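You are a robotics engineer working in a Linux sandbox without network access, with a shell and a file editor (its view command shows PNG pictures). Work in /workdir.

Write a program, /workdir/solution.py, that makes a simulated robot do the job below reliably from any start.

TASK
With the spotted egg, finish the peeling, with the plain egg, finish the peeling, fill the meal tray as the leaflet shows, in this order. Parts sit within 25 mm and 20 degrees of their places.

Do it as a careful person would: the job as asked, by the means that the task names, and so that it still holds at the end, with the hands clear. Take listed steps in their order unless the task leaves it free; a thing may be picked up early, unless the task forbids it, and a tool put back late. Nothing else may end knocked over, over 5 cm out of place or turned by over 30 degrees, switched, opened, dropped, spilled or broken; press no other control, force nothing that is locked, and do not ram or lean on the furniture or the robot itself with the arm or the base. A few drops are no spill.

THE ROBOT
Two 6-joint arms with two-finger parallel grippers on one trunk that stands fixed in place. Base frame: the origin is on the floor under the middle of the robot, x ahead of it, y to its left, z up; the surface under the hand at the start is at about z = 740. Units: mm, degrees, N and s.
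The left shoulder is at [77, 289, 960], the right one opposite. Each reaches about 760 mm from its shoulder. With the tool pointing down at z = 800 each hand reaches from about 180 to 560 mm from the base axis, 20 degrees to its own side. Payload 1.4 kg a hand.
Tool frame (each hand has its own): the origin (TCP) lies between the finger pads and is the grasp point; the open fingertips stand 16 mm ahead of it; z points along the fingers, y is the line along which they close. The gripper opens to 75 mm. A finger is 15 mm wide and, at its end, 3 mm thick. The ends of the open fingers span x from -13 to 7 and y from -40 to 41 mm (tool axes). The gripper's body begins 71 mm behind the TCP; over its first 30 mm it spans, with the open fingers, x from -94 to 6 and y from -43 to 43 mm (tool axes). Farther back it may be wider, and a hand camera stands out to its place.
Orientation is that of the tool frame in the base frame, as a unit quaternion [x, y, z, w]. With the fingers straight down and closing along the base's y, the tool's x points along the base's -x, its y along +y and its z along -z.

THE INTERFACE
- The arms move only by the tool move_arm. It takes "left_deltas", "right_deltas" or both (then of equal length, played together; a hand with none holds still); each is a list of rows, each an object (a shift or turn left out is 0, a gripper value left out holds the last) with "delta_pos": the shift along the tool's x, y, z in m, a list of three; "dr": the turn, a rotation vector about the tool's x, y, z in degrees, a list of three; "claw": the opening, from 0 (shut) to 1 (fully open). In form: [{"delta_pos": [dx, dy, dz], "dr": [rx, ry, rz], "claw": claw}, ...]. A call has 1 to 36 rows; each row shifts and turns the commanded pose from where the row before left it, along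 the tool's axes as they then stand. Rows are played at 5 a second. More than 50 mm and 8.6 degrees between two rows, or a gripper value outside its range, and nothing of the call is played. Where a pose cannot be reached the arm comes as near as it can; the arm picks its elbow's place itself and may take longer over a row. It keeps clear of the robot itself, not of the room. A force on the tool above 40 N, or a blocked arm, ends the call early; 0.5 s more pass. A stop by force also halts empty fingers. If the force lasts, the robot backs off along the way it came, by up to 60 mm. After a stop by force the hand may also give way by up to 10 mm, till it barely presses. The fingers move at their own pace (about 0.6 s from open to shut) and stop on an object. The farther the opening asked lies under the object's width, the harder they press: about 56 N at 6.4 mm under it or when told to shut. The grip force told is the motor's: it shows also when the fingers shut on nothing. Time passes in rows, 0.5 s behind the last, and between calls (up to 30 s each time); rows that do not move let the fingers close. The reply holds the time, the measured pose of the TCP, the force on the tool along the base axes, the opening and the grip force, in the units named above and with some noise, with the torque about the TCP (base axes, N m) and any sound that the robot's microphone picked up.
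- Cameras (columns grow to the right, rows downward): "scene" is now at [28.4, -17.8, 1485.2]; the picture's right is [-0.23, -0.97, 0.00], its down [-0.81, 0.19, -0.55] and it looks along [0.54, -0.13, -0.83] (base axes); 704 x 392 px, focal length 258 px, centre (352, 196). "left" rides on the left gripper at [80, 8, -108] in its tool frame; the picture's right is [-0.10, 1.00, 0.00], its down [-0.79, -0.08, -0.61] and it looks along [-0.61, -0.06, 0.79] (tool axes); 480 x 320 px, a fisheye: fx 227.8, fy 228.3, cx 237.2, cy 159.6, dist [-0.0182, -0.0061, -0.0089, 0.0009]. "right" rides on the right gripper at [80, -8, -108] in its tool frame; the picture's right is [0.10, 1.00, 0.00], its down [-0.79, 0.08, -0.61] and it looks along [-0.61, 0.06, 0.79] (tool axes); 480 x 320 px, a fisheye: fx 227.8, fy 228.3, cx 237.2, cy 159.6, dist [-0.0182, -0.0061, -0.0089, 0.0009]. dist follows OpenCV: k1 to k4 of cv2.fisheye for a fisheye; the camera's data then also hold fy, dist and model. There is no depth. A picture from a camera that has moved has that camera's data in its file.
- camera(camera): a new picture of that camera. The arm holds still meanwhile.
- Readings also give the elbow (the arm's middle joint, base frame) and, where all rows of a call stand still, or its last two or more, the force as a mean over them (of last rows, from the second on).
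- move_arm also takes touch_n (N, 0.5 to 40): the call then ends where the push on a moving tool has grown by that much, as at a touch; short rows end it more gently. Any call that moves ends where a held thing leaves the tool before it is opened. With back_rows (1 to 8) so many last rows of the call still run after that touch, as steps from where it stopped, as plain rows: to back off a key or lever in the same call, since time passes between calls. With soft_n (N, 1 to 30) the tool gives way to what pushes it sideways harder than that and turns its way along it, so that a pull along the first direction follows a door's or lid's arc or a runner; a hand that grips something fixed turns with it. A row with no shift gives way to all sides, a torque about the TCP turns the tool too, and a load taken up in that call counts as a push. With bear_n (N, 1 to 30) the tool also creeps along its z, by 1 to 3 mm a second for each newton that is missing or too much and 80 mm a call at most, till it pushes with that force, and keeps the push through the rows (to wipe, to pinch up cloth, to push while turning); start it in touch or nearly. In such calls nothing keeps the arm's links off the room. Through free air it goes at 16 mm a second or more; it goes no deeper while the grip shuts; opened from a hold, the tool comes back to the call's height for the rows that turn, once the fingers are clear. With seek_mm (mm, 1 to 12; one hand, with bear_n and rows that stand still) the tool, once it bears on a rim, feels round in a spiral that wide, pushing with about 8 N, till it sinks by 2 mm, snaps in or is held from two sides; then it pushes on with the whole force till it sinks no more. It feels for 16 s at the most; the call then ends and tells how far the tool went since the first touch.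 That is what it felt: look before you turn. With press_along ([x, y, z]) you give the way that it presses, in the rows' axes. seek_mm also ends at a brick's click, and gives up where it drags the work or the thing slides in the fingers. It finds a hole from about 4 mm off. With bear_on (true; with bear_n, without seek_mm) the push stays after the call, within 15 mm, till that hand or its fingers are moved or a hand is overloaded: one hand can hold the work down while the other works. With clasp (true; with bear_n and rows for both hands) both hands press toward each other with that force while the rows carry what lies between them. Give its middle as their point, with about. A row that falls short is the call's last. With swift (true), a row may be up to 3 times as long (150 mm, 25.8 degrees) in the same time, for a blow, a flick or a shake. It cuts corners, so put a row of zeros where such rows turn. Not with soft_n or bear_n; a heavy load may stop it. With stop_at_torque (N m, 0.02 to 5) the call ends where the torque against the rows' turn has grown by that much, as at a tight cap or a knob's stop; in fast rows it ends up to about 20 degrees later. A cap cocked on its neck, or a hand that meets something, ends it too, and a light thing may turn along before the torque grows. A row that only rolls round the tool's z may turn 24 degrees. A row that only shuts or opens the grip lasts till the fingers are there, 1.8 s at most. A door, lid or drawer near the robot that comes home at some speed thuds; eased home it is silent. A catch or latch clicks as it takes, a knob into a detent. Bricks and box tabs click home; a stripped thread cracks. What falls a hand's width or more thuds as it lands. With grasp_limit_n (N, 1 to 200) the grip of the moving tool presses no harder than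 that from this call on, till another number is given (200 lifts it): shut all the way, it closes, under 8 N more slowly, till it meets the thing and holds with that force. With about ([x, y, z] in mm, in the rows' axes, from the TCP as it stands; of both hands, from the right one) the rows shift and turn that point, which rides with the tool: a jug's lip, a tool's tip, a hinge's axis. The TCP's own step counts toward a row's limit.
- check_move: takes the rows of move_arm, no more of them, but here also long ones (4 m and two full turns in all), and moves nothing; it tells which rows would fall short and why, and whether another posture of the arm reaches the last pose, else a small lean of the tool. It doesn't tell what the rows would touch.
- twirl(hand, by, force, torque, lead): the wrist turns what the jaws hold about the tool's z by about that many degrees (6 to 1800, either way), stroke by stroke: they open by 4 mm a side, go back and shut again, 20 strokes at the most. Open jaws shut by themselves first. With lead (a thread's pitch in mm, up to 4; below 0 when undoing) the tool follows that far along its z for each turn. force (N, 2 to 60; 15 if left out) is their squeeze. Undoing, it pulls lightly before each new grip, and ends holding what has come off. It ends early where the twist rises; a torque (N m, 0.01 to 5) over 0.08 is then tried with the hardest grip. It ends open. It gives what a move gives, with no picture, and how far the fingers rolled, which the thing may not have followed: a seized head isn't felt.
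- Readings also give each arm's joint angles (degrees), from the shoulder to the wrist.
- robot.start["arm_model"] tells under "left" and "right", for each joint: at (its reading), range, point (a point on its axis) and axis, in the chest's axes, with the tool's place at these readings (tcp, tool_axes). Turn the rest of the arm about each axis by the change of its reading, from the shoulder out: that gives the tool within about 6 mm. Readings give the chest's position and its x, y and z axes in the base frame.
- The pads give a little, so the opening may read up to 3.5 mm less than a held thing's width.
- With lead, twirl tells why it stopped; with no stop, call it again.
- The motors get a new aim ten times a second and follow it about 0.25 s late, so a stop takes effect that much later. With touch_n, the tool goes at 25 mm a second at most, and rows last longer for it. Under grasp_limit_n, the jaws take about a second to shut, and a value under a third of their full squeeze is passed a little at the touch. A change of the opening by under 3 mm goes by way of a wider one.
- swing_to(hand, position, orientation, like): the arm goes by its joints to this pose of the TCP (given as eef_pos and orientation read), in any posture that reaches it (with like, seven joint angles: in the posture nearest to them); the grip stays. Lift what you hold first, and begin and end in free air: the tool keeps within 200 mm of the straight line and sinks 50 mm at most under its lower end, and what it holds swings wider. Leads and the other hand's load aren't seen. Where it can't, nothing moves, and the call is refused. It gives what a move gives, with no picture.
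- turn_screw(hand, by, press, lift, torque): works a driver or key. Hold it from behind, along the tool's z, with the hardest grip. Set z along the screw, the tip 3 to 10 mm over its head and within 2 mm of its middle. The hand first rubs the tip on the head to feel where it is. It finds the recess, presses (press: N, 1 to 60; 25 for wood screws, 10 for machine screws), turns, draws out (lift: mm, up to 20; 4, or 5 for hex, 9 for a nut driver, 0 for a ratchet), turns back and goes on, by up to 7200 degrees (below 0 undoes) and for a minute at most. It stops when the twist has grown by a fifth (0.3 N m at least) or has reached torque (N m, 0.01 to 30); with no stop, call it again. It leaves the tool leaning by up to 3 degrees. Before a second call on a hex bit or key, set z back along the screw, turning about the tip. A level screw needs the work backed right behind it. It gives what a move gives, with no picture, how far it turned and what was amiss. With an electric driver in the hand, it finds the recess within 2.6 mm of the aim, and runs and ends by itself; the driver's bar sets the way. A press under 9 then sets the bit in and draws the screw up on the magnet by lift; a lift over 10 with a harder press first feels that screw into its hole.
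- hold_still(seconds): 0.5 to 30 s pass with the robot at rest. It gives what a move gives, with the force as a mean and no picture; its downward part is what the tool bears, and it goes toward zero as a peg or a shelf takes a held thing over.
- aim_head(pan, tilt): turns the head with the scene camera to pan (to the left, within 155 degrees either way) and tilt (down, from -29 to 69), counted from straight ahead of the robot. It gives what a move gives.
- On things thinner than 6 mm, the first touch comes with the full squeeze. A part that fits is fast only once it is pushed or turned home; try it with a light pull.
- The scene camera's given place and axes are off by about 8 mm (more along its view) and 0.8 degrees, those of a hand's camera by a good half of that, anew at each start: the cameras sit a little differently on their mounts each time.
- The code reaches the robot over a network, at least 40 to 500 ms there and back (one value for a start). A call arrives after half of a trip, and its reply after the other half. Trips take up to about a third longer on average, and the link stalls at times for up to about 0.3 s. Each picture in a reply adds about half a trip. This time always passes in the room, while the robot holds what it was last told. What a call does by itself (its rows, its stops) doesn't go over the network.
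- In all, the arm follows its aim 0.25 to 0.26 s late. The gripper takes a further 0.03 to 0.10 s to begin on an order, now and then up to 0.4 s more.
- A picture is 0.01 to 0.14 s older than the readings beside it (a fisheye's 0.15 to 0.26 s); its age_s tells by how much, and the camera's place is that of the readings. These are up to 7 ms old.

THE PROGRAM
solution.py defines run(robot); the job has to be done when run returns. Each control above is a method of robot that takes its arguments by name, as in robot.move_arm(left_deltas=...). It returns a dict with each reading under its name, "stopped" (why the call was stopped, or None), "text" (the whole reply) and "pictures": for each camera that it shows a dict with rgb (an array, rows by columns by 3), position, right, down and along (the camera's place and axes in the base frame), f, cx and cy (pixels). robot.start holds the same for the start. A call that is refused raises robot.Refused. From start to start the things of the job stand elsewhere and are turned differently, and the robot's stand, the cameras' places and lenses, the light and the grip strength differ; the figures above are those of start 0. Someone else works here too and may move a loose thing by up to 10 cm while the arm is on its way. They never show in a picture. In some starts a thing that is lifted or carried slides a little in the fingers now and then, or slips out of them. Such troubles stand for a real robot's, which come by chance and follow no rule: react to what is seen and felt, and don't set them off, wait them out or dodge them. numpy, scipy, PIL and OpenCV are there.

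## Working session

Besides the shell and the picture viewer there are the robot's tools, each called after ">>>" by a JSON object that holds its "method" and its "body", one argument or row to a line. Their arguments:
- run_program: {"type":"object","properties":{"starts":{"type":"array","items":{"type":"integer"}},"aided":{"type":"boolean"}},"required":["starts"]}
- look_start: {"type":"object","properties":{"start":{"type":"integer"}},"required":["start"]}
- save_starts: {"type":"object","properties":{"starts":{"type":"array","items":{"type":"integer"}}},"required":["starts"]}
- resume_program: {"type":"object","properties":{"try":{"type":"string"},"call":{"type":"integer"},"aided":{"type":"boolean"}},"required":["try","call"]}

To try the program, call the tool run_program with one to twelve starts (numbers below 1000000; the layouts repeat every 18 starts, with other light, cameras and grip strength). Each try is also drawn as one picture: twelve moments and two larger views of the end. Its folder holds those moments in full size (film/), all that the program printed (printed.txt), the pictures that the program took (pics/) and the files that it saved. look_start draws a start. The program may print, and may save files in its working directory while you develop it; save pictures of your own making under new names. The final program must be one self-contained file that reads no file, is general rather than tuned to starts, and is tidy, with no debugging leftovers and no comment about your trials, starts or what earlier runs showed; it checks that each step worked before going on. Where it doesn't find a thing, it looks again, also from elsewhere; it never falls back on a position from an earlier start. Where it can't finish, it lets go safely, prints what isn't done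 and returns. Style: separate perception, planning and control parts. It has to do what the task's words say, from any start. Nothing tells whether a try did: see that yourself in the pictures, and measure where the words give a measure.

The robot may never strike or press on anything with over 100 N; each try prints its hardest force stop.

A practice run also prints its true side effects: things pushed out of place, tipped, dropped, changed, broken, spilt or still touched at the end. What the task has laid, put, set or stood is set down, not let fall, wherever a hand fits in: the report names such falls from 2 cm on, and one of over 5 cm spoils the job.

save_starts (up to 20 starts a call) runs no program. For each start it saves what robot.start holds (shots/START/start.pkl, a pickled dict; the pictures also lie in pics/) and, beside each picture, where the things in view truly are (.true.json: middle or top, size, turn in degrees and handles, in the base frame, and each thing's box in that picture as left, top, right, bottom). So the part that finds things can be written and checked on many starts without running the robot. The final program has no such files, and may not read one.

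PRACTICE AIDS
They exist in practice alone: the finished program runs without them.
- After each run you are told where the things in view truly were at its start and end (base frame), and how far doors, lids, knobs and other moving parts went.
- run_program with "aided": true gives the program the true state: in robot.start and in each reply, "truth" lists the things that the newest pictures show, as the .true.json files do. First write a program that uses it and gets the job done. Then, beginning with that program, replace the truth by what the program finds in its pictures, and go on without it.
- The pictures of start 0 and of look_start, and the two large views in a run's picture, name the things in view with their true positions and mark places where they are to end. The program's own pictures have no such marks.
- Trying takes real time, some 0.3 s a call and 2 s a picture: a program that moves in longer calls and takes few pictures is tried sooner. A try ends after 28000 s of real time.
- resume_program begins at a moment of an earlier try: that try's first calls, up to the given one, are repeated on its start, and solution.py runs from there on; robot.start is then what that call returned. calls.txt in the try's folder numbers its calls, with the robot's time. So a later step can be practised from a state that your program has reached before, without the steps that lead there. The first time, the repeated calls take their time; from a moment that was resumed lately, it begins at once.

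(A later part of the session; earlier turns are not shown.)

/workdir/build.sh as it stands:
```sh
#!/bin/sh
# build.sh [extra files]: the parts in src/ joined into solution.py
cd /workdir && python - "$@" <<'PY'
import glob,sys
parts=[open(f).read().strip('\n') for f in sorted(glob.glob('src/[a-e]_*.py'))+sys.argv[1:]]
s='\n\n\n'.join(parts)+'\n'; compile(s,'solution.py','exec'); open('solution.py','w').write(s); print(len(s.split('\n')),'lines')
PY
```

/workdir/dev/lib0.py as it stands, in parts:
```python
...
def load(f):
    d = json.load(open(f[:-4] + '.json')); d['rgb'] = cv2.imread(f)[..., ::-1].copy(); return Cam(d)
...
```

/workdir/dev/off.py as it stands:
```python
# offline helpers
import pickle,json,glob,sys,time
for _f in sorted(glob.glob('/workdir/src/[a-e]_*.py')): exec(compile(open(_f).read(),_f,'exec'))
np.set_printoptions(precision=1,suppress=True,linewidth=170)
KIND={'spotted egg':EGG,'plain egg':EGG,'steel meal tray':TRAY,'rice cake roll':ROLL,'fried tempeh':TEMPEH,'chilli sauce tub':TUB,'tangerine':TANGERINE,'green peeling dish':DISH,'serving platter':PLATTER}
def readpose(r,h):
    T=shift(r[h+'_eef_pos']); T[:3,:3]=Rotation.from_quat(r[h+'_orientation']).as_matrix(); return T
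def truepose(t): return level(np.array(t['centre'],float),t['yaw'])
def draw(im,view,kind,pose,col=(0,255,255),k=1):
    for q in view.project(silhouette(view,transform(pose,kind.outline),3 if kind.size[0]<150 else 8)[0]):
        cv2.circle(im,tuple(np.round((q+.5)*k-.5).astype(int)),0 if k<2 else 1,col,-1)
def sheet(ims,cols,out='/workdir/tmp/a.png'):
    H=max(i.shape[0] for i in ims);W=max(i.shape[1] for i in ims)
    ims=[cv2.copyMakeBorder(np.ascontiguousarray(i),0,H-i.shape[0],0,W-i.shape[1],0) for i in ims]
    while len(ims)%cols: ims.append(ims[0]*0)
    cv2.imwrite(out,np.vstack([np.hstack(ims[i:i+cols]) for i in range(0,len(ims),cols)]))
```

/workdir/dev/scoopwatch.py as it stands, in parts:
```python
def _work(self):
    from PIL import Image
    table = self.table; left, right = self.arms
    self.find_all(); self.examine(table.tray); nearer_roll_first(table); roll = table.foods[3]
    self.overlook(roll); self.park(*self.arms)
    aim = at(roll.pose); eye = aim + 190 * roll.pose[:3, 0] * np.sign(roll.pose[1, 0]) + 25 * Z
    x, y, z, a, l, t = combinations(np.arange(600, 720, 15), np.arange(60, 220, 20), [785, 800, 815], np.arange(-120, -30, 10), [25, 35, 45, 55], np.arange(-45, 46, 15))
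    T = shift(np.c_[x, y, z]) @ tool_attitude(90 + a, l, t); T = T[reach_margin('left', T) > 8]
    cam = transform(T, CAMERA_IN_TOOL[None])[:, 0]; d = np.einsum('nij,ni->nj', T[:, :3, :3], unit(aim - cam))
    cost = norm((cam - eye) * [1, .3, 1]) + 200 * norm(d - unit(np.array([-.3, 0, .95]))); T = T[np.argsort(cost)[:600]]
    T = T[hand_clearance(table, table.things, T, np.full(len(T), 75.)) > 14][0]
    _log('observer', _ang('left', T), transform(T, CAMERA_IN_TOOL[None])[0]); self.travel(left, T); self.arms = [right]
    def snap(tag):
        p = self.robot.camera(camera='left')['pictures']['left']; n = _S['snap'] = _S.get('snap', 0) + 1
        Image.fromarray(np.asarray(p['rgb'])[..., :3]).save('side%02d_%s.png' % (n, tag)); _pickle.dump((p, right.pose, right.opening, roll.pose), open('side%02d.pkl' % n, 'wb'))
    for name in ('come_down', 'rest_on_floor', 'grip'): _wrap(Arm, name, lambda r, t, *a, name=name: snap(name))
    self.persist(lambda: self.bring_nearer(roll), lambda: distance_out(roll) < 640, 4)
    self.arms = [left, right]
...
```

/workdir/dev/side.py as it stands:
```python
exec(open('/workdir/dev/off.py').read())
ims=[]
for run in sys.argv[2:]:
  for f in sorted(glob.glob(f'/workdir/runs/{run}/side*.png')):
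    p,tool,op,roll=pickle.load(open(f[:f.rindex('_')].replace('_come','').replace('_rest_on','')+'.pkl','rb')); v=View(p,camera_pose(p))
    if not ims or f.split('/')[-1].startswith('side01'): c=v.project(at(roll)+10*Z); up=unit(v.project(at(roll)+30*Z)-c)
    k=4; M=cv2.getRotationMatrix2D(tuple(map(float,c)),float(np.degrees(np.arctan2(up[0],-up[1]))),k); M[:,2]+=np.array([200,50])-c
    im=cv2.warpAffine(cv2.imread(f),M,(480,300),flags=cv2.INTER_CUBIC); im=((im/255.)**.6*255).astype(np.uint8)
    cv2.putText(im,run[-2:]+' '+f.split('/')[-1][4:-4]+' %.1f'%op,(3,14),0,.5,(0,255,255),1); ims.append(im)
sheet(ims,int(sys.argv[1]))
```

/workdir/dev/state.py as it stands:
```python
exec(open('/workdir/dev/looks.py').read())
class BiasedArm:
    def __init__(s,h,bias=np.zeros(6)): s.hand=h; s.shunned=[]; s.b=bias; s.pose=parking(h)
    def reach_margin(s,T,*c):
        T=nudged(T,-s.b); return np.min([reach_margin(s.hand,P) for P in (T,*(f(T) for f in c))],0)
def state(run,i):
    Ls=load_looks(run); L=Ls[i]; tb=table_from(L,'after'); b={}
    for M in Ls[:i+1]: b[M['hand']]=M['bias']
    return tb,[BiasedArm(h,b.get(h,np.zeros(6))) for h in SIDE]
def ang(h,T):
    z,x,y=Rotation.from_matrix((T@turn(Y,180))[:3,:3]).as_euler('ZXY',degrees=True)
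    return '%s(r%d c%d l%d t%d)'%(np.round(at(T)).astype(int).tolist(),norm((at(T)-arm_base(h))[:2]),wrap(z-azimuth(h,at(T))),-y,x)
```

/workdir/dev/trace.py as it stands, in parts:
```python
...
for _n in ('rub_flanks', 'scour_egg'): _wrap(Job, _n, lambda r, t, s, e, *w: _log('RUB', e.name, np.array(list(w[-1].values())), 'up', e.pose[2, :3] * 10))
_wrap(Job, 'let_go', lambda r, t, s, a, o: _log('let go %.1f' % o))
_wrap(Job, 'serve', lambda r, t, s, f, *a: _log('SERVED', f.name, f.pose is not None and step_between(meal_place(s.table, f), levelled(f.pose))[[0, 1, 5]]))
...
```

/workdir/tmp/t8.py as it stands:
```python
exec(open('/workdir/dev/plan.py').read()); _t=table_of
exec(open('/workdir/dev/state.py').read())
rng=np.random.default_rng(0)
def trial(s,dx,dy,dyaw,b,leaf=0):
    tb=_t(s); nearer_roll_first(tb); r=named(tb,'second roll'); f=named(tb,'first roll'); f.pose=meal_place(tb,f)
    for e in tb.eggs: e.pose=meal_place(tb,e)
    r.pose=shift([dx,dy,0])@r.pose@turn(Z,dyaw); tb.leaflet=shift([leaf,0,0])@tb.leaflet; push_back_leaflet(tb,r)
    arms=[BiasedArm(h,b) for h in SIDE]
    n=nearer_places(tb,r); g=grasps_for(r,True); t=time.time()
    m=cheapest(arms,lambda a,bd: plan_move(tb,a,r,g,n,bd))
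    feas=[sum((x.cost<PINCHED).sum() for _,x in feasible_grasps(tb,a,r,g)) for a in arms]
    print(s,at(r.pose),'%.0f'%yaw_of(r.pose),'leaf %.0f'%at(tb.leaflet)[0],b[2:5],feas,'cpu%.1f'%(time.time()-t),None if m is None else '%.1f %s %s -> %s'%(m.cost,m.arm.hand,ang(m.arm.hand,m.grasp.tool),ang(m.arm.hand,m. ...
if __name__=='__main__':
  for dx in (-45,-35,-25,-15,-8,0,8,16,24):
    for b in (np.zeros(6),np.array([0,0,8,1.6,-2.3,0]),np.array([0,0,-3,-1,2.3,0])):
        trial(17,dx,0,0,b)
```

```bash
cd /workdir; sed -i "s/lambda r, t, s, a, o: _log('let go %.1f' % o)/lambda r, t, s, a, o, **k: _log('let go %.1f' % o)/" dev/trace.py
sed -i "s/for name in ('come_down', 'rest_on_floor', 'grip')/for name in ('come_down', 'rest_on_floor', 'scoop', 'grip')/; s/    def snap(tag):/    def snap(tag):\n        self.robot.hold_still(seconds=0.5)/; s/T = T\[reach_margin('left', T) > 8\]/T = T[reach_margin('left', T) > 12]/" dev/scoopwatch.py
echo "_wrap(Arm, 'scoop', lambda r, t, s, g, *a: _log('scooped', _ang(s.hand, s.pose), 'miss', step_between(g, s.pose), 'aim', at(s.aim) - at(s.pose), s.opening))" > tmp/x.txt
sed -i "/^_wrap(Arm, 'come_down'/r tmp/x.txt" dev/trace.py
./build.sh dev/trace.py dev/scoopwatch.py; python tmp/t8.py
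```

```text
2612 lines
17 [663. -41. 758.] 82 leaf 761 [0. 0. 0.] [np.int64(0), np.int64(0)] cpu3.0 None
17 [663. -41. 758.] 82 leaf 761 [ 8.   1.6 -2.3] [np.int64(0), np.int64(0)] cpu2.9 None
17 [663. -41. 758.] 82 leaf 761 [-3.  -1.   2.3] [np.int64(0), np.int64(0)] cpu3.6 None
17 [673. -41. 758.] 82 leaf 761 [0. 0. 0.] [np.int64(0), np.int64(0)] cpu2.9 None
17 [673. -41. 758.] 82 leaf 761 [ 8.   1.6 -2.3] [np.int64(0), np.int64(0)] cpu2.6 None
17 [673. -41. 758.] 82 leaf 761 [-3.  -1.   2.3] [np.int64(0), np.int64(0)] cpu3.2 None
17 [683. -41. 758.] 82 leaf 761 [0. 0. 0.] [np.int64(0), np.int64(0)] cpu2.8 None
17 [683. -41. 758.] 82 leaf 761 [ 8.   1.6 -2.3] [np.int64(0), np.int64(0)] cpu2.5 None
17 [683. -41. 758.] 82 leaf 761 [-3.  -1.   2.3] [np.int64(0), np.int64(0)] cpu2.9 None
17 [693. -41. 758.] 82 leaf 761 [0. 0. 0.] [np.int64(0), np.int64(5)] cpu2.5 18.3 right [693, -65, 778](r675 c-108 l-1 t37) -> [391, 143, 772](r553 c-102 l-3 t29)
17 [693. -41. 758.] 82 leaf 761 [ 8.   1.6 -2.3] [np.int64(0), np.int64(1)] cpu1.5 20.8 right [693, -76, 778](r671 c-117 l-2 t36) -> [383, -206, 770](r336 c-94 l-1 t21)
17 [693. -41. 758.] 82 leaf 761 [-3.  -1.   2.3] [np.int64(0), np.int64(11)] cpu3.0 16.3 right [695, -52, 778](r681 c-109 l3 t36) -> [383, 154, 771](r556 c-103 l1 t29)
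17 [700. -41. 758.] 82 leaf 761 [0. 0. 0.] [np.int64(0), np.int64(6)] cpu2.2 17.2 right [702, -61, 779](r684 c71 l33 t-37) -> [600, -357, 775](r543 c37 l34 t-29)
17 [700. -41. 758.] 82 leaf 761 [ 8.   1.6 -2.3] [np.int64(0), np.int64(0)] cpu1.9 None
17 [700. -41. 758.] 82 leaf 761 [-3.  -1.   2.3] [np.int64(0), np.int64(15)] cpu2.7 15.9 right [703, -49, 779](r690 c70 l33 t-37) -> [611, -351, 774](r553 c36 l34 t-29)
17 [708. -41. 758.] 82 leaf 761 [0. 0. 0.] [np.int64(0), np.int64(13)] cpu1.7 16.4 right [706, -59, 781](r689 c61 l23 t-41) -> [612, -334, 776](r552 c45 l23 t-27)
17 [708. -41. 758.] 82 leaf 761 [ 8.   1.6 -2.3] [np.int64(0), np.int64(8)] cpu1.3 17.3 right [705, -72, 781](r683 c62 l27 t-42) -> [602, -342, 776](r543 c46 l28 t-26)
17 [708. -41. 758.] 82 leaf 761 [-3.  -1.   2.3] [np.int64(0), np.int64(19)] cpu2.4 15.1 right [708, -47, 781](r695 c60 l23 t-41) -> [621, -326, 776](r561 c44 l23 t-27)
17 [716. -41. 758.] 82 leaf 769 [0. 0. 0.] [np.int64(0), np.int64(28)] cpu1.7 17.6 right [713, -71, 781](r691 c62 l23 t-41) -> [582, -347, 776](r523 c7 l23 t-27)
17 [716. -41. 758.] 82 leaf 769 [ 8.   1.6 -2.3] [np.int64(0), np.int64(10)] cpu1.5 19.9 right [715, -63, 780](r696 c72 l43 t-42) -> [588, -357, 775](r530 c37 l44 t-34)
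17 [716. -41. 758.] 82 leaf 769 [-3.  -1.   2.3] [np.int64(0), np.int64(44)] cpu1.7 15.8 right [714, -59, 781](r697 c61 l23 t-41) -> [593, -353, 776](r535 c27 l23 t-27)
17 [724. -41. 758.] 82 leaf 776 [0. 0. 0.] [np.int64(0), np.int64(30)] cpu1.3 15.8 right [724, -52, 780](r709 c61 l43 t-42) -> [608, -351, 775](r550 c27 l43 t-27)
17 [724. -41. 758.] 82 leaf 776 [ 8.   1.6 -2.3] [np.int64(0), np.int64(8)] cpu0.8 17.3 right [723, -63, 780](r703 c62 l43 t-42) -> [597, -355, 775](r539 c27 l43 t-27)
17 [724. -41. 758.] 82 leaf 776 [-3.  -1.   2.3] [np.int64(0), np.int64(59)] cpu1.9 15.5 right [724, -52, 780](r709 c61 l43 t-42) -> [608, -351, 775](r550 c27 l43 t-27)
17 [732. -41. 758.] 82 leaf 784 [0. 0. 0.] [np.int64(0), np.int64(67)] cpu1.2 16.7 right [731, -63, 780](r711 c62 l43 t-42) -> [607, -337, 775](r548 c45 l43 t-26)
17 [732. -41. 758.] 82 leaf 784 [ 8.   1.6 -2.3] [np.int64(0), np.int64(34)] cpu1.1 18.6 right [729, -75, 780](r705 c63 l43 t-42) -> [598, -345, 775](r539 c46 l43 t-26)
17 [732. -41. 758.] 82 leaf 784 [-3.  -1.   2.3] [np.int64(0), np.int64(122)] cpu1.2 15.8 right [731, -62, 780](r711 c62 l38 t-42) -> [607, -336, 775](r548 c45 l38 t-27)
```

>>> {"method": "run_program", "body": {
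  "starts": [89,53,35,71],
  "aided": true
}}

```text
start 89: the program ran to its end; ended at 110 s after 35 calls; force stops 0; side effects: none; picture: runs/037_start89/film.png
truly, at the start (base frame, mm): spotted egg middle [540.0, 270.0, 765.0], turned -16.0 degrees; plain egg middle [535.0, 188.0, 765.0], turned 9.0 degrees; steel meal tray middle [538.0, -50.0, 753.0], turned -94.0 degrees; rice cake roll middle [514.0, -480.0, 758.0], turned -177.0 degrees; rice cake roll middle [708.0, -41.0, 758.0], turned 82.0 degrees; fried tempeh middle [567.0, -274.0, 753.0], turned -171.0 degrees; chilli sauce tub middle [300.0, -237.0, 754.0], turned -7.0 degrees; tangerine middle [457.0, -305.0, 767.0], turned -90.0 degrees; green peeling dish middle [540.0, 230.0, 755.0], turned -90.0 degrees; serving platter middle [565.0, -325.0, 747.0], turned -90.0 degrees
truly, at the end (base frame, mm): spotted egg middle [540.0, 270.0, 765.0], turned -16.0 degrees; plain egg middle [535.0, 188.0, 765.0], turned 9.0 degrees; steel meal tray middle [538.0, -50.0, 753.0], turned -94.0 degrees; rice cake roll middle [514.0, -480.0, 758.0], turned -177.0 degrees; rice cake roll middle [673.0, -148.0, 758.0], turned 82.0 degrees; fried tempeh middle [567.0, -274.0, 753.0], turned -171.0 degrees; chilli sauce tub middle [300.0, -237.0, 754.0], turned -7.0 degrees; tangerine middle [457.0, -305.0, 767.0], turned -90.0 degrees; serving platter middle [565.0, -325.0, 747.0], turned -90.0 degrees; green peeling dish middle [540.0, 230.0, 755.0], turned -90.0 degrees
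Setback: no way to get at the second roll
Not done: the spotted egg is not peeled; the plain egg is not peeled; the spotted egg is not in its place; the plain egg is not in its place; the first roll is not in its place; the second roll is not in its place; the tempeh is not in its place; the tub is not in its place; the tangerine is not in its place.

start 53: the program ran to its end; ended at 163 s after 87 calls; force stops 0; side effects: none; picture: runs/037_start53/film.png
truly, at the start (base frame, mm): spotted egg middle [540.0, 270.0, 765.0], turned -16.0 degrees; plain egg middle [535.0, 188.0, 765.0], turned 9.0 degrees; steel meal tray middle [538.0, -50.0, 753.0], turned -94.0 degrees; rice cake roll middle [514.0, -480.0, 758.0], turned -177.0 degrees; rice cake roll middle [708.0, -41.0, 758.0], turned 82.0 degrees; fried tempeh middle [567.0, -274.0, 753.0], turned -171.0 degrees; chilli sauce tub middle [300.0, -237.0, 754.0], turned -7.0 degrees; tangerine middle [457.0, -305.0, 767.0], turned -90.0 degrees; green peeling dish middle [540.0, 230.0, 755.0], turned -90.0 degrees; serving platter middle [565.0, -325.0, 747.0], turned -90.0 degrees
truly, at the end (base frame, mm): spotted egg middle [540.0, 270.0, 765.0], turned -16.0 degrees; plain egg middle [535.0, 188.0, 765.0], turned 9.0 degrees; steel meal tray middle [538.0, -50.0, 753.0], turned -94.0 degrees; rice cake roll middle [514.0, -480.0, 758.0], turned -177.0 degrees; rice cake roll middle [674.0, -137.0, 758.0], turned 76.0 degrees; fried tempeh middle [567.0, -274.0, 753.0], turned -171.0 degrees; chilli sauce tub middle [300.0, -237.0, 754.0], turned -7.0 degrees; tangerine middle [457.0, -305.0, 767.0], turned -90.0 degrees; serving platter middle [565.0, -325.0, 747.0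], turned -90.0 degrees; green peeling dish middle [540.0, 230.0, 755.0], turned -90.0 degrees
Setback: the right arm stopped: stopped in row 5 (right hand): the held thing left the tool; the commanded pose is now the measured one
Not done: the spotted egg is not peeled; the plain egg is not peeled; the spotted egg is not in its place; the plain egg is not in its place; the first roll is not in its place; the second roll is not in its place; the tempeh is not in its place; the tub is not in its place; the tangerine is not in its place.

start 35: the program ran to its end; ended at 170 s after 94 calls; force stops 0; side effects: none; picture: runs/037_start35/film.png
truly, at the start (base frame, mm): spotted egg middle [540.0, 270.0, 765.0], turned -16.0 degrees; plain egg middle [535.0, 188.0, 765.0], turned 9.0 degrees; steel meal tray middle [538.0, -50.0, 753.0], turned -94.0 degrees; rice cake roll middle [514.0, -480.0, 758.0], turned -177.0 degrees; rice cake roll middle [708.0, -41.0, 758.0], turned 82.0 degrees; fried tempeh middle [567.0, -274.0, 753.0], turned -171.0 degrees; chilli sauce tub middle [300.0, -237.0, 754.0], turned -7.0 degrees; tangerine middle [457.0, -305.0, 767.0], turned -90.0 degrees; green peeling dish middle [540.0, 230.0, 755.0], turned -90.0 degrees; serving platter middle [565.0, -325.0, 747.0], turned -90.0 degrees
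truly, at the end (base frame, mm): spotted egg middle [540.0, 270.0, 765.0], turned -16.0 degrees; plain egg middle [535.0, 188.0, 765.0], turned 9.0 degrees; steel meal tray middle [526.0, -59.0, 753.0], turned -99.0 degrees; rice cake roll middle [514.0, -480.0, 758.0], turned -177.0 degrees; rice cake roll middle [556.0, -370.0, 762.0], turned -9.0 degrees; fried tempeh middle [563.0, -289.0, 753.0], turned -175.0 degrees; chilli sauce tub middle [300.0, -237.0, 754.0], turned -7.0 degrees; tangerine middle [451.0, -311.0, 767.0], turned -95.0 degrees; serving platter middle [556.0, -340.0, 747.0], turned -95.0 degrees; green peeling dish middle [540.0, 230.0, 755.0], turned -90.0 degrees
Setback: the right arm stopped: stopped in row 5 (right hand): the held thing left the tool; the commanded pose is now the measured one
Setback: no room to set the second roll down
Not done: the spotted egg is not peeled; the plain egg is not peeled; the spotted egg is not in its place; the plain egg is not in its place; the first roll is not in its place; the second roll is not in its place; the tempeh is not in its place; the tub is not in its place; the tangerine is not in its place.

start 71: the program ran to its end; ended at 112 s after 55 calls; force stops 0; side effects: none; picture: runs/037_start71/film.png
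truly, at the start (base frame, mm): spotted egg middle [540.0, 270.0, 765.0], turned -16.0 degrees; plain egg middle [535.0, 188.0, 765.0], turned 9.0 degrees; steel meal tray middle [538.0, -49.0, 753.0], turned -94.0 degrees; rice cake roll middle [514.0, -480.0, 758.0], turned -177.0 degrees; rice cake roll middle [708.0, -40.0, 758.0], turned 82.0 degrees; fried tempeh middle [567.0, -274.0, 753.0], turned -171.0 degrees; chilli sauce tub middle [300.0, -236.0, 754.0], turned -7.0 degrees; tangerine middle [457.0, -305.0, 767.0], turned -90.0 degrees; green peeling dish middle [540.0, 230.0, 755.0], turned -90.0 degrees; serving platter middle [565.0, -325.0, 747.0], turned -90.0 degrees
truly, at the end (base frame, mm): spotted egg middle [534.0, 284.0, 765.0], turned -16.0 degrees; plain egg middle [528.0, 212.0, 765.0], turned 6.0 degrees; steel meal tray middle [533.0, -58.0, 753.0], turned -98.0 degrees; rice cake roll middle [514.0, -480.0, 758.0], turned -177.0 degrees; rice cake roll middle [628.0, -352.0, 762.0], turned 6.0 degrees; fried tempeh middle [563.0, -293.0, 753.0], turned -176.0 degrees; chilli sauce tub middle [300.0, -236.0, 754.0], turned -7.0 degrees; tangerine middle [450.0, -313.0, 767.0], turned -96.0 degrees; serving platter middle [556.0, -344.0, 747.0], turned -96.0 degrees; green peeling dish middle [534.0, 245.0, 755.0], turned -90.0 degrees
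Not done: the spotted egg is not peeled; the plain egg is not peeled; the spotted egg is not in its place; the plain egg is not in its place; the first roll is not in its place; the second roll is not in its place; the tempeh is not in its place; the tub is not in its place; the tangerine is not in its place.
```

```bash
cd /workdir; for s in 89 53 35 71; do echo == $s; sed -n '6,$p' runs/037_start$s/trace.txt | cut -c1-200; done; sed -i "s/f\[:f.rindex('_')\].replace('_come','').replace('_rest_on','')/f[:f.rindex('side')+6]/" dev/side.py; python dev/side.py 4 037_start53 037_start35 037_start71
```

```text
== 89
 10 t27 observer l[690, 60, 815](r674 c-79 l54 t45) [715.8 191.9 812.5]
 12 t36 plan cpu0.7 17.7 r[710, -50, 780](r696 c53 l38 t-41) -> r[598, -348, 776](r540 c20 l35 t-27) gap16
 15 t46 look#2 r[662, -38, 837](r656 c50 l37 t-41) bias [12.6  2.4 -2.3] by [ 1.  0. -0.] seco(16,2,-0;4) cpu0.8
 19 t60 look#3 r[657, -123, 837](r622 c-109 l2 t37) bias [11.3  1.7 -3.1] by [1.1 0.  0. ] seco(1,2,-0;3) cpu1.0
 19 t60 SETBACK no way to get at the second roll
 22 t66 let go 84.7
 22 t66 plan cpu1.0 None
 22 t66 plan cpu0.4 10.5 r[699, -110, 779](r666 c90 l0 t-48) -> r[687, -158, 779](r642 c93 l0 t-48) gap0
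 26 t81 look#4 r[698, -106, 839](r666 c89 l0 t-48) bias [10.4  2.1 -2.7] by [-0.1  0.   0. ] seco(10,-3,-0;2) cpu0.2
 30 t92 drew [ -9.3 -36.9   0. ] [ 2.3  0.2 -2.5] [ -3.5 -30.8  -2.9]
 32 t93 look#5 r[703, -148, 824](r660 c93 l0 t-51) bias [11.7  1.9 -2.7] by [ 0.8  0.  -0. ] seco(9,-2,-0;2) cpu0.5
 32 t93 DRAWN second roll True [ 682.  -149.9  757.5] 84.07497527064253
 35 t110 end pics 7 cpu 17
== 53
 11 t30 observer l[690, 60, 815](r674 c-79 l54 t45) [715.8 191.9 812.5]
 13 t39 plan cpu0.7 18.5 r[713, -60, 780](r696 c54 l33 t-41) -> r[592, -324, 776](r532 c18 l30 t-27) gap16
 16 t47 look#2 r[665, -48, 839](r655 c51 l33 t-41) bias [12.8  2.  -2.3] by [ 0.9 -0.   0. ] seco(9,3,-0;3) cpu0.4
 21 t54 look#3 r[690, -51, 809](r677 c53 l33 t-42) bias [12.8  2.  -2.3] by [-0.3  0.  -0. ] seco(11,0,-0;2) cpu0.2
 23 t58 down r[719, -59, 790](r701 c54 l33 t-42) miss [ 4.   1.6 10.4  0.5 -0.8 -0.1]
 26 t60 rested r[720, -60, 786](r701 c53 l34 t-42) miss [ 4.3  1.2  6.   0.6 -1.1 -0.2] aim [ -4.3  -1.2 -15.6]
 32 t67 scooped r[721, -59, 773](r703 c54 l34 t-43) miss [ 5.4  1.5 -7.4  0.4 -1.4  0.1] aim [ -5.4  -1.5 -12. ] 42.3
 36 t71 grip 30 r[723, -59, 775](r705 c53 l34 t-43) opening 34.1 force 27.2
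 40 t77    >> ['stopped in row 5 (right hand): the held thing left the tool; the commanded pose is now the measured one']
 40 t77 SETBACK the right arm stopped: stopped in row 5 (right hand): the held thing left the tool; the commanded pose is now the measured one
 46 t86 let go 10.1
 48 t87 look#4 r[664, -62, 887](r649 c48 l34 t-41) bias [13.4  2.6 -3.1] by [ 0.9  0.6 -0.8] tray(10,-9,0;3) seco(11,3,-0;3) cpu0.8
 48 t87 plan cpu0.4 None
 48 t87 plan cpu0.8 5.4 r[737, -80, 783](r712 c-99 l0 t52) -> r[699, -111, 783](r666 c-98 l0 t52) gap0
 52 t100 look#5 r[738, -74, 852](r714 c-99 l0 t52) bias [15.6  1.7 -3.1] by [ 0.9  0.  -0. ] seco(11,1,-0;3) cpu0.2
 59 t114 drew [-38.7 -31.7   0. ] [-0.8 -0.8 -3.3] [-34.6 -29.3  -3.6]
 61 t115 look#6 r[703, -112, 835](r669 c-98 l0 t54) bias [17.4  1.6 -3.1] by [ 2.  0. -0.] seco(7,-3,-0;3) cpu0.3
 61 t115 DRAWN second roll True [700.5 -92.6 757.5] 78.57798002950061
 61 t115 plan cpu0.5 None
 61 t115 plan cpu0.3 6.7 r[708, -111, 781](r674 c-99 l0 t52) -> r[697, -160, 781](r652 c-95 l0 t52) gap0
 64 t119 look#7 r[711, -106, 848](r678 c-99 l0 t53) bias [17.5  1.6 -3.1] by [ 0.1  0.  -0. ] seco(7,-1,-0;3) cpu0.2
 67 t121 look#8 r[712, -83, 841](r686 c-99 l0 t53) bias [16.3  1.7 -3.1] by [-1.3  0.   0. ] seco(8,-1,-0;3) cpu0.1
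 72 t132 drew [-10.4 -48.9   0. ] [ 3.  -0.5 -4.5] [ -5.4 -42.6  -4.7]
 74 t133 look#9 r[707, -133, 824](r668 c-96 l-1 t55) bias [16.5  1.5 -3.1] by [ 0.3 -0.   0. ] seco(8,-1,-0;3) cpu0.3
 74 t133 DRAWN second roll True [ 689.6 -131.6  757.5] 78.52680077621673
 74 t133 plan cpu0.7 None
 74 t133 plan cpu0.3 10.3 r[701, -129, 781](r663 c-89 l0 t52) -> r[697, -143, 781](r655 c-88 l0 t52) gap0
 77 t137 look#10 r[702, -121, 837](r665 c-90 l0 t52) bias [15.9  1.4 -3. ] by [-0.  0.  0.] seco(9,-2,-0;3) cpu0.2
 82 t147 drew [ -8.6 -12.3   0. ] [ 2.  -0.  -5.1] [-4.2 -7.7 -4.6]
 84 t148 look#11 r[697, -138, 823](r657 c-89 l0 t54) bias [16.   1.3 -3. ] by [ 0. -0.  0.] seco(7,-1,-0;2) cpu0.2
 84 t148 DRAWN second roll True [ 681.3 -137.9  757.5] 78.19052633811916
 87 t163 end pics 17 cpu 20
== 35
 11 t30 observer l[690, 60, 815](r674 c-79 l54 t45) [715.8 191.9 812.5]
 13 t40 plan cpu0.7 17.8 r[710, -71, 780](r688 c64 l28 t-42) -> r[550, -346, 776](r492 c9 l27 t-26) gap18
 16 t49 look#2 r[661, -67, 841](r644 c61 l27 t-41) bias [13.   2.2 -2.1] by [ 3.  0. -0.] seco(7,4,-0;3) cpu0.3
 19 t52 look#3 r[663, -46, 835](r654 c52 l32 t-41) bias [12.1  2.3 -2.1] by [-1.  0. -0.] seco(9,2,-0;3) cpu0.4
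 24 t60 look#4 r[688, -72, 810](r668 c54 l28 t-42) bias [12.9  2.3 -2.3] by [ 1.1 -0.  -0. ] seco(10,1,-0;3) cpu0.1
 27 t64 down r[714, -81, 787](r689 c56 l28 t-41) miss [ 1.   0.3  6.4  0.1  0.1 -0. ]
 30 t68 rested r[718, -79, 785](r694 c55 l29 t-43) miss [ 5.6  2.2  4.8  0.7 -1.5 -0.1] aim [ -5.6  -2.2 -18.4]
 36 t74 scooped r[718, -80, 771](r693 c55 l29 t-42) miss [ 4.8  1.5 -8.7  0.7 -1.1  0.2] aim [ -4.8  -1.5 -14.8] 42.5
 40 t80 grip 30 r[722, -79, 777](r697 c55 l29 t-44) opening 32.3 force 25.9
 43 t83    >> ['stopped in row 5 (right hand): the held thing left the tool; the commanded pose is now the measured one']
 43 t83 SETBACK the right arm stopped: stopped in row 5 (right hand): the held thing left the tool; the commanded pose is now the measured one
 49 t93 let go 10.2
 51 t94 look#5 r[666, -62, 862](r651 c52 l29 t-44) bias [13.   2.4 -2.2] by [-0.2 -0.   0. ] seco(9,3,-0;4) cpu0.3
 51 t94 plan cpu0.6 20.2 r[739, -58, 782](r721 c70 l38 t-52) -> r[566, -341, 777](r507 c14 l38 t-37) gap18
 54 t99 look#6 r[671, -56, 849](r657 c67 l38 t-52) bias [14.9  2.  -1.9] by [0.9 0.  0. ] seco(12,5,-0;3) cpu0.1
 59 t105 look#7 r[708, -56, 805](r691 c68 l37 t-51) bias [13.8  2.  -1.9] by [-1.2  0.  -0. ] seco(12,4,-0;3) cpu0.1
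 61 t109 down r[738, -57, 776](r720 c69 l37 t-50) miss [-4.1  0.5 -6.4 -0.3  1.7  0. ]
 64 t113 rested r[750, -53, 782](r732 c67 l39 t-53) miss [ 8.   4.1  0.   1.1 -1.9  0. ] aim [ -8.   -4.1 -26.5]
 70 t123 scooped r[754, -52, 768](r736 c67 l40 t-55) miss [ 11.7   5.1 -14.1   1.3  -3.7   0.3] aim [-11.7  -5.1 -24.3] 40.7
 74 t127 grip 30 r[753, -53, 767](r735 c68 l39 t-56) opening 34.6 force 26.5
 80 t138 look#8 r[563, -338, 819](r504 c16 l36 t-36) bias [ 9.8  1.1 -3.3] by [ 3.3 -0.  -0. ] temp(1,-3,0;2) held seco(1,6,12;-0) same cpu0.7
 80 t138 SETBACK no room to set the second roll down
 84 t145 look#9 r[534, -359, 807](r477 c5 l28 t-39) bias [ 5.2  0.9 -3.6] by [-1.1  0.  -0. ] temp(-2,0,0;2) held seco(3,9,12;1) same cpu0.2
 89 t155 let go 44.0
 91 t156 look#10 r[550, -310, 835](r490 c-7 l35 t-41) bias [ 4.3  1.6 -5.7] by [-0.4  0.4 -2.1] plat(4,-2,0;3) seco(8,-3,-0;2) temp(3,-2,0;2) cpu0.5
 94 t170 end pics 20 cpu 18
== 71
 11 t37 observer l[675, 60, 815](r660 c-68 l54 t30) [676.8 194.4 811.9]
 12 t44 plan cpu0.9 16.3 r[709, -60, 780](r692 c66 l23 t-41) -> r[612, -349, 776](r554 c12 l23 t-27) gap18
 15 t53 look#2 r[660, -60, 840](r646 c61 l27 t-44) bias [10.7  3.2 -2.8] by [ 3.   3.2 -2.8] tray(8,-6,0;2) seco(7,3,-0;2) cpu0.8
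 18 t57 look#3 r[661, -82, 835](r639 c73 l23 t-41) bias [10.8  3.1 -2.8] by [ 0.5  0.2 -0. ] tray(8,-8,0;2) seco(8,1,-0;2) cpu0.8
 22 t62 look#4 r[688, -80, 812](r665 c74 l22 t-42) bias [11.5  3.  -2.9] by [ 0.5 -0.  -0. ] seco(8,1,-0;2) cpu0.1
 26 t66 down r[713, -79, 779](r689 c74 l23 t-42) miss [ 0.2  0.2 -0.8  0.4 -0.3 -0.3]
 29 t69 rested r[722, -76, 782](r698 c73 l24 t-44) miss [ 9.6  2.7  1.4  1.2 -2.7 -0.4] aim [ -9.6  -2.7 -22.2]
 35 t75 scooped r[723, -76, 771](r699 c73 l24 t-44) miss [10.6  3.6 -9.7  1.2 -2.9 -0.4] aim [-10.6  -3.6 -20.9] 42.7
 39 t79 grip 30 r[723, -76, 769](r700 c73 l24 t-45) opening 36.0 force 25.7
 45 t88 look#5 r[585, -352, 816](r527 c23 l22 t-33) bias [ 5.3  1.4 -4.2] by [ 0.2  0.  -0. ] temp(-1,-3,0;1) held seco(6,-1,-2;2) [ 0.7 -1.1 13.9 -0.2  0.3 -0.1] cpu0.7
 51 t98 let go 45.5
 53 t99 look#6 r[593, -322, 835](r533 c5 l29 t-31) bias [ 6.3  1.5 -6. ] by [ 2.  -0.  -1.7] plat(4,-3,0;3) seco(4,-0,-0;3) temp(2,-2,0;2) cpu1.2
 55 t112 end pics 12 cpu 18
```

View /workdir/tmp/a.png

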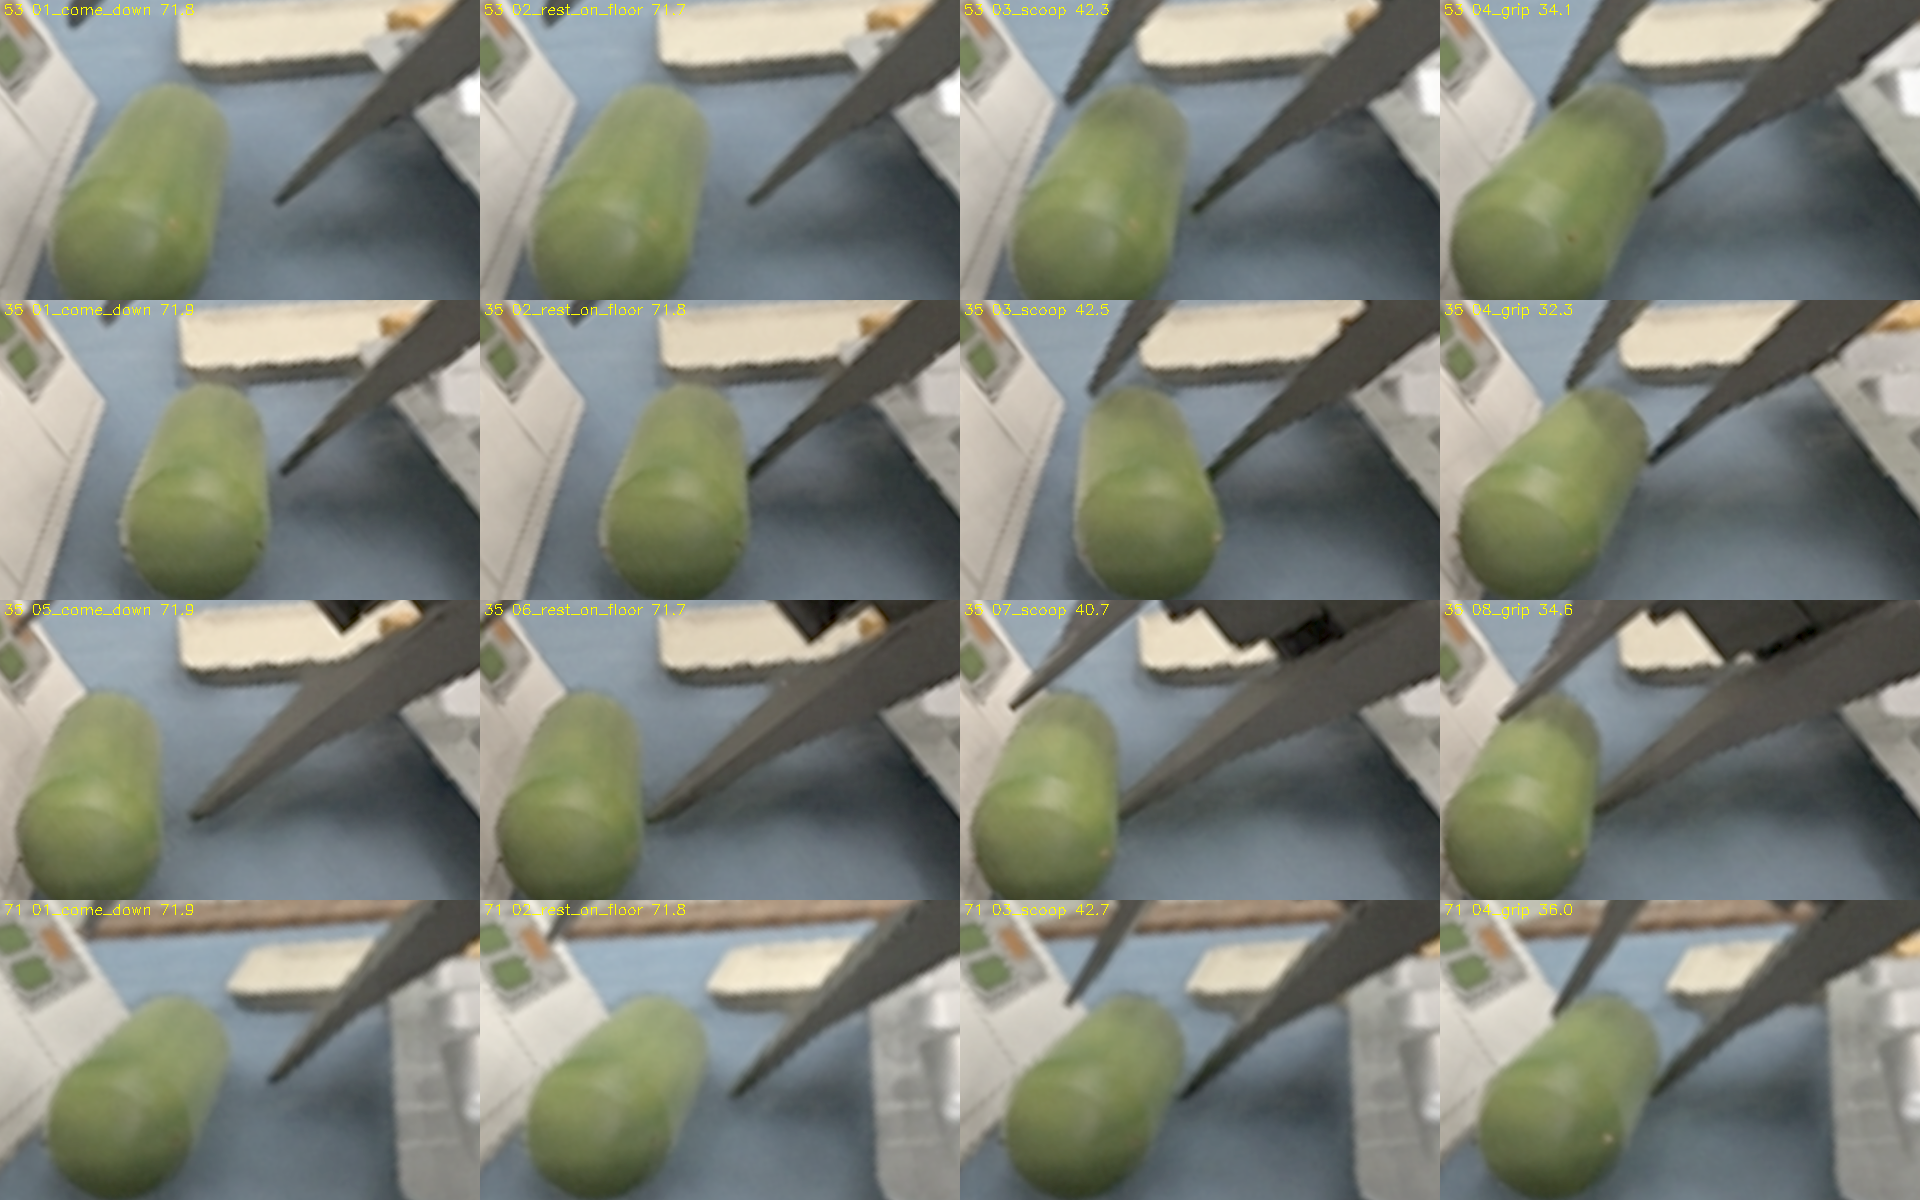

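```bash
cd /workdir; cat > dev/moved.py <<'EOF'
import pickle,sys,numpy as np
for run in sys.argv[1:]:
    L=pickle.load(open(f'/workdir/runs/{run}/looks.pkl','rb')); last={}
    for i,l in enumerate(L):
        for t in l['truth'] or []:
            if t['name'] in ('steel meal tray','serving platter','green peeling dish'):
                p=np.r_[t['centre'][:2],t['yaw']]
                if t['name'] in last and abs(p-last[t['name']][1]).max()>2: print(run,t['name'],'looks',last[t['name']][0],'->',i,np.round(p-last[t['name']][1]))
                last[t['name']]=(i,p)
EOF
python dev/moved.py 037_start35 037_start71; sed -n '/^41 /,$p' runs/037_start71/moves.txt | cut -c1-200
```

```text
037_start35 steel meal tray looks 7 -> 8 [-12.  -9.  -5.]
037_start35 serving platter looks 7 -> 8 [ -9. -15.  -5.]
037_start71 steel meal tray looks 4 -> 5 [-5. -9. -4.]
037_start71 serving platter looks 4 -> 5 [ -9. -19.  -6.]
```

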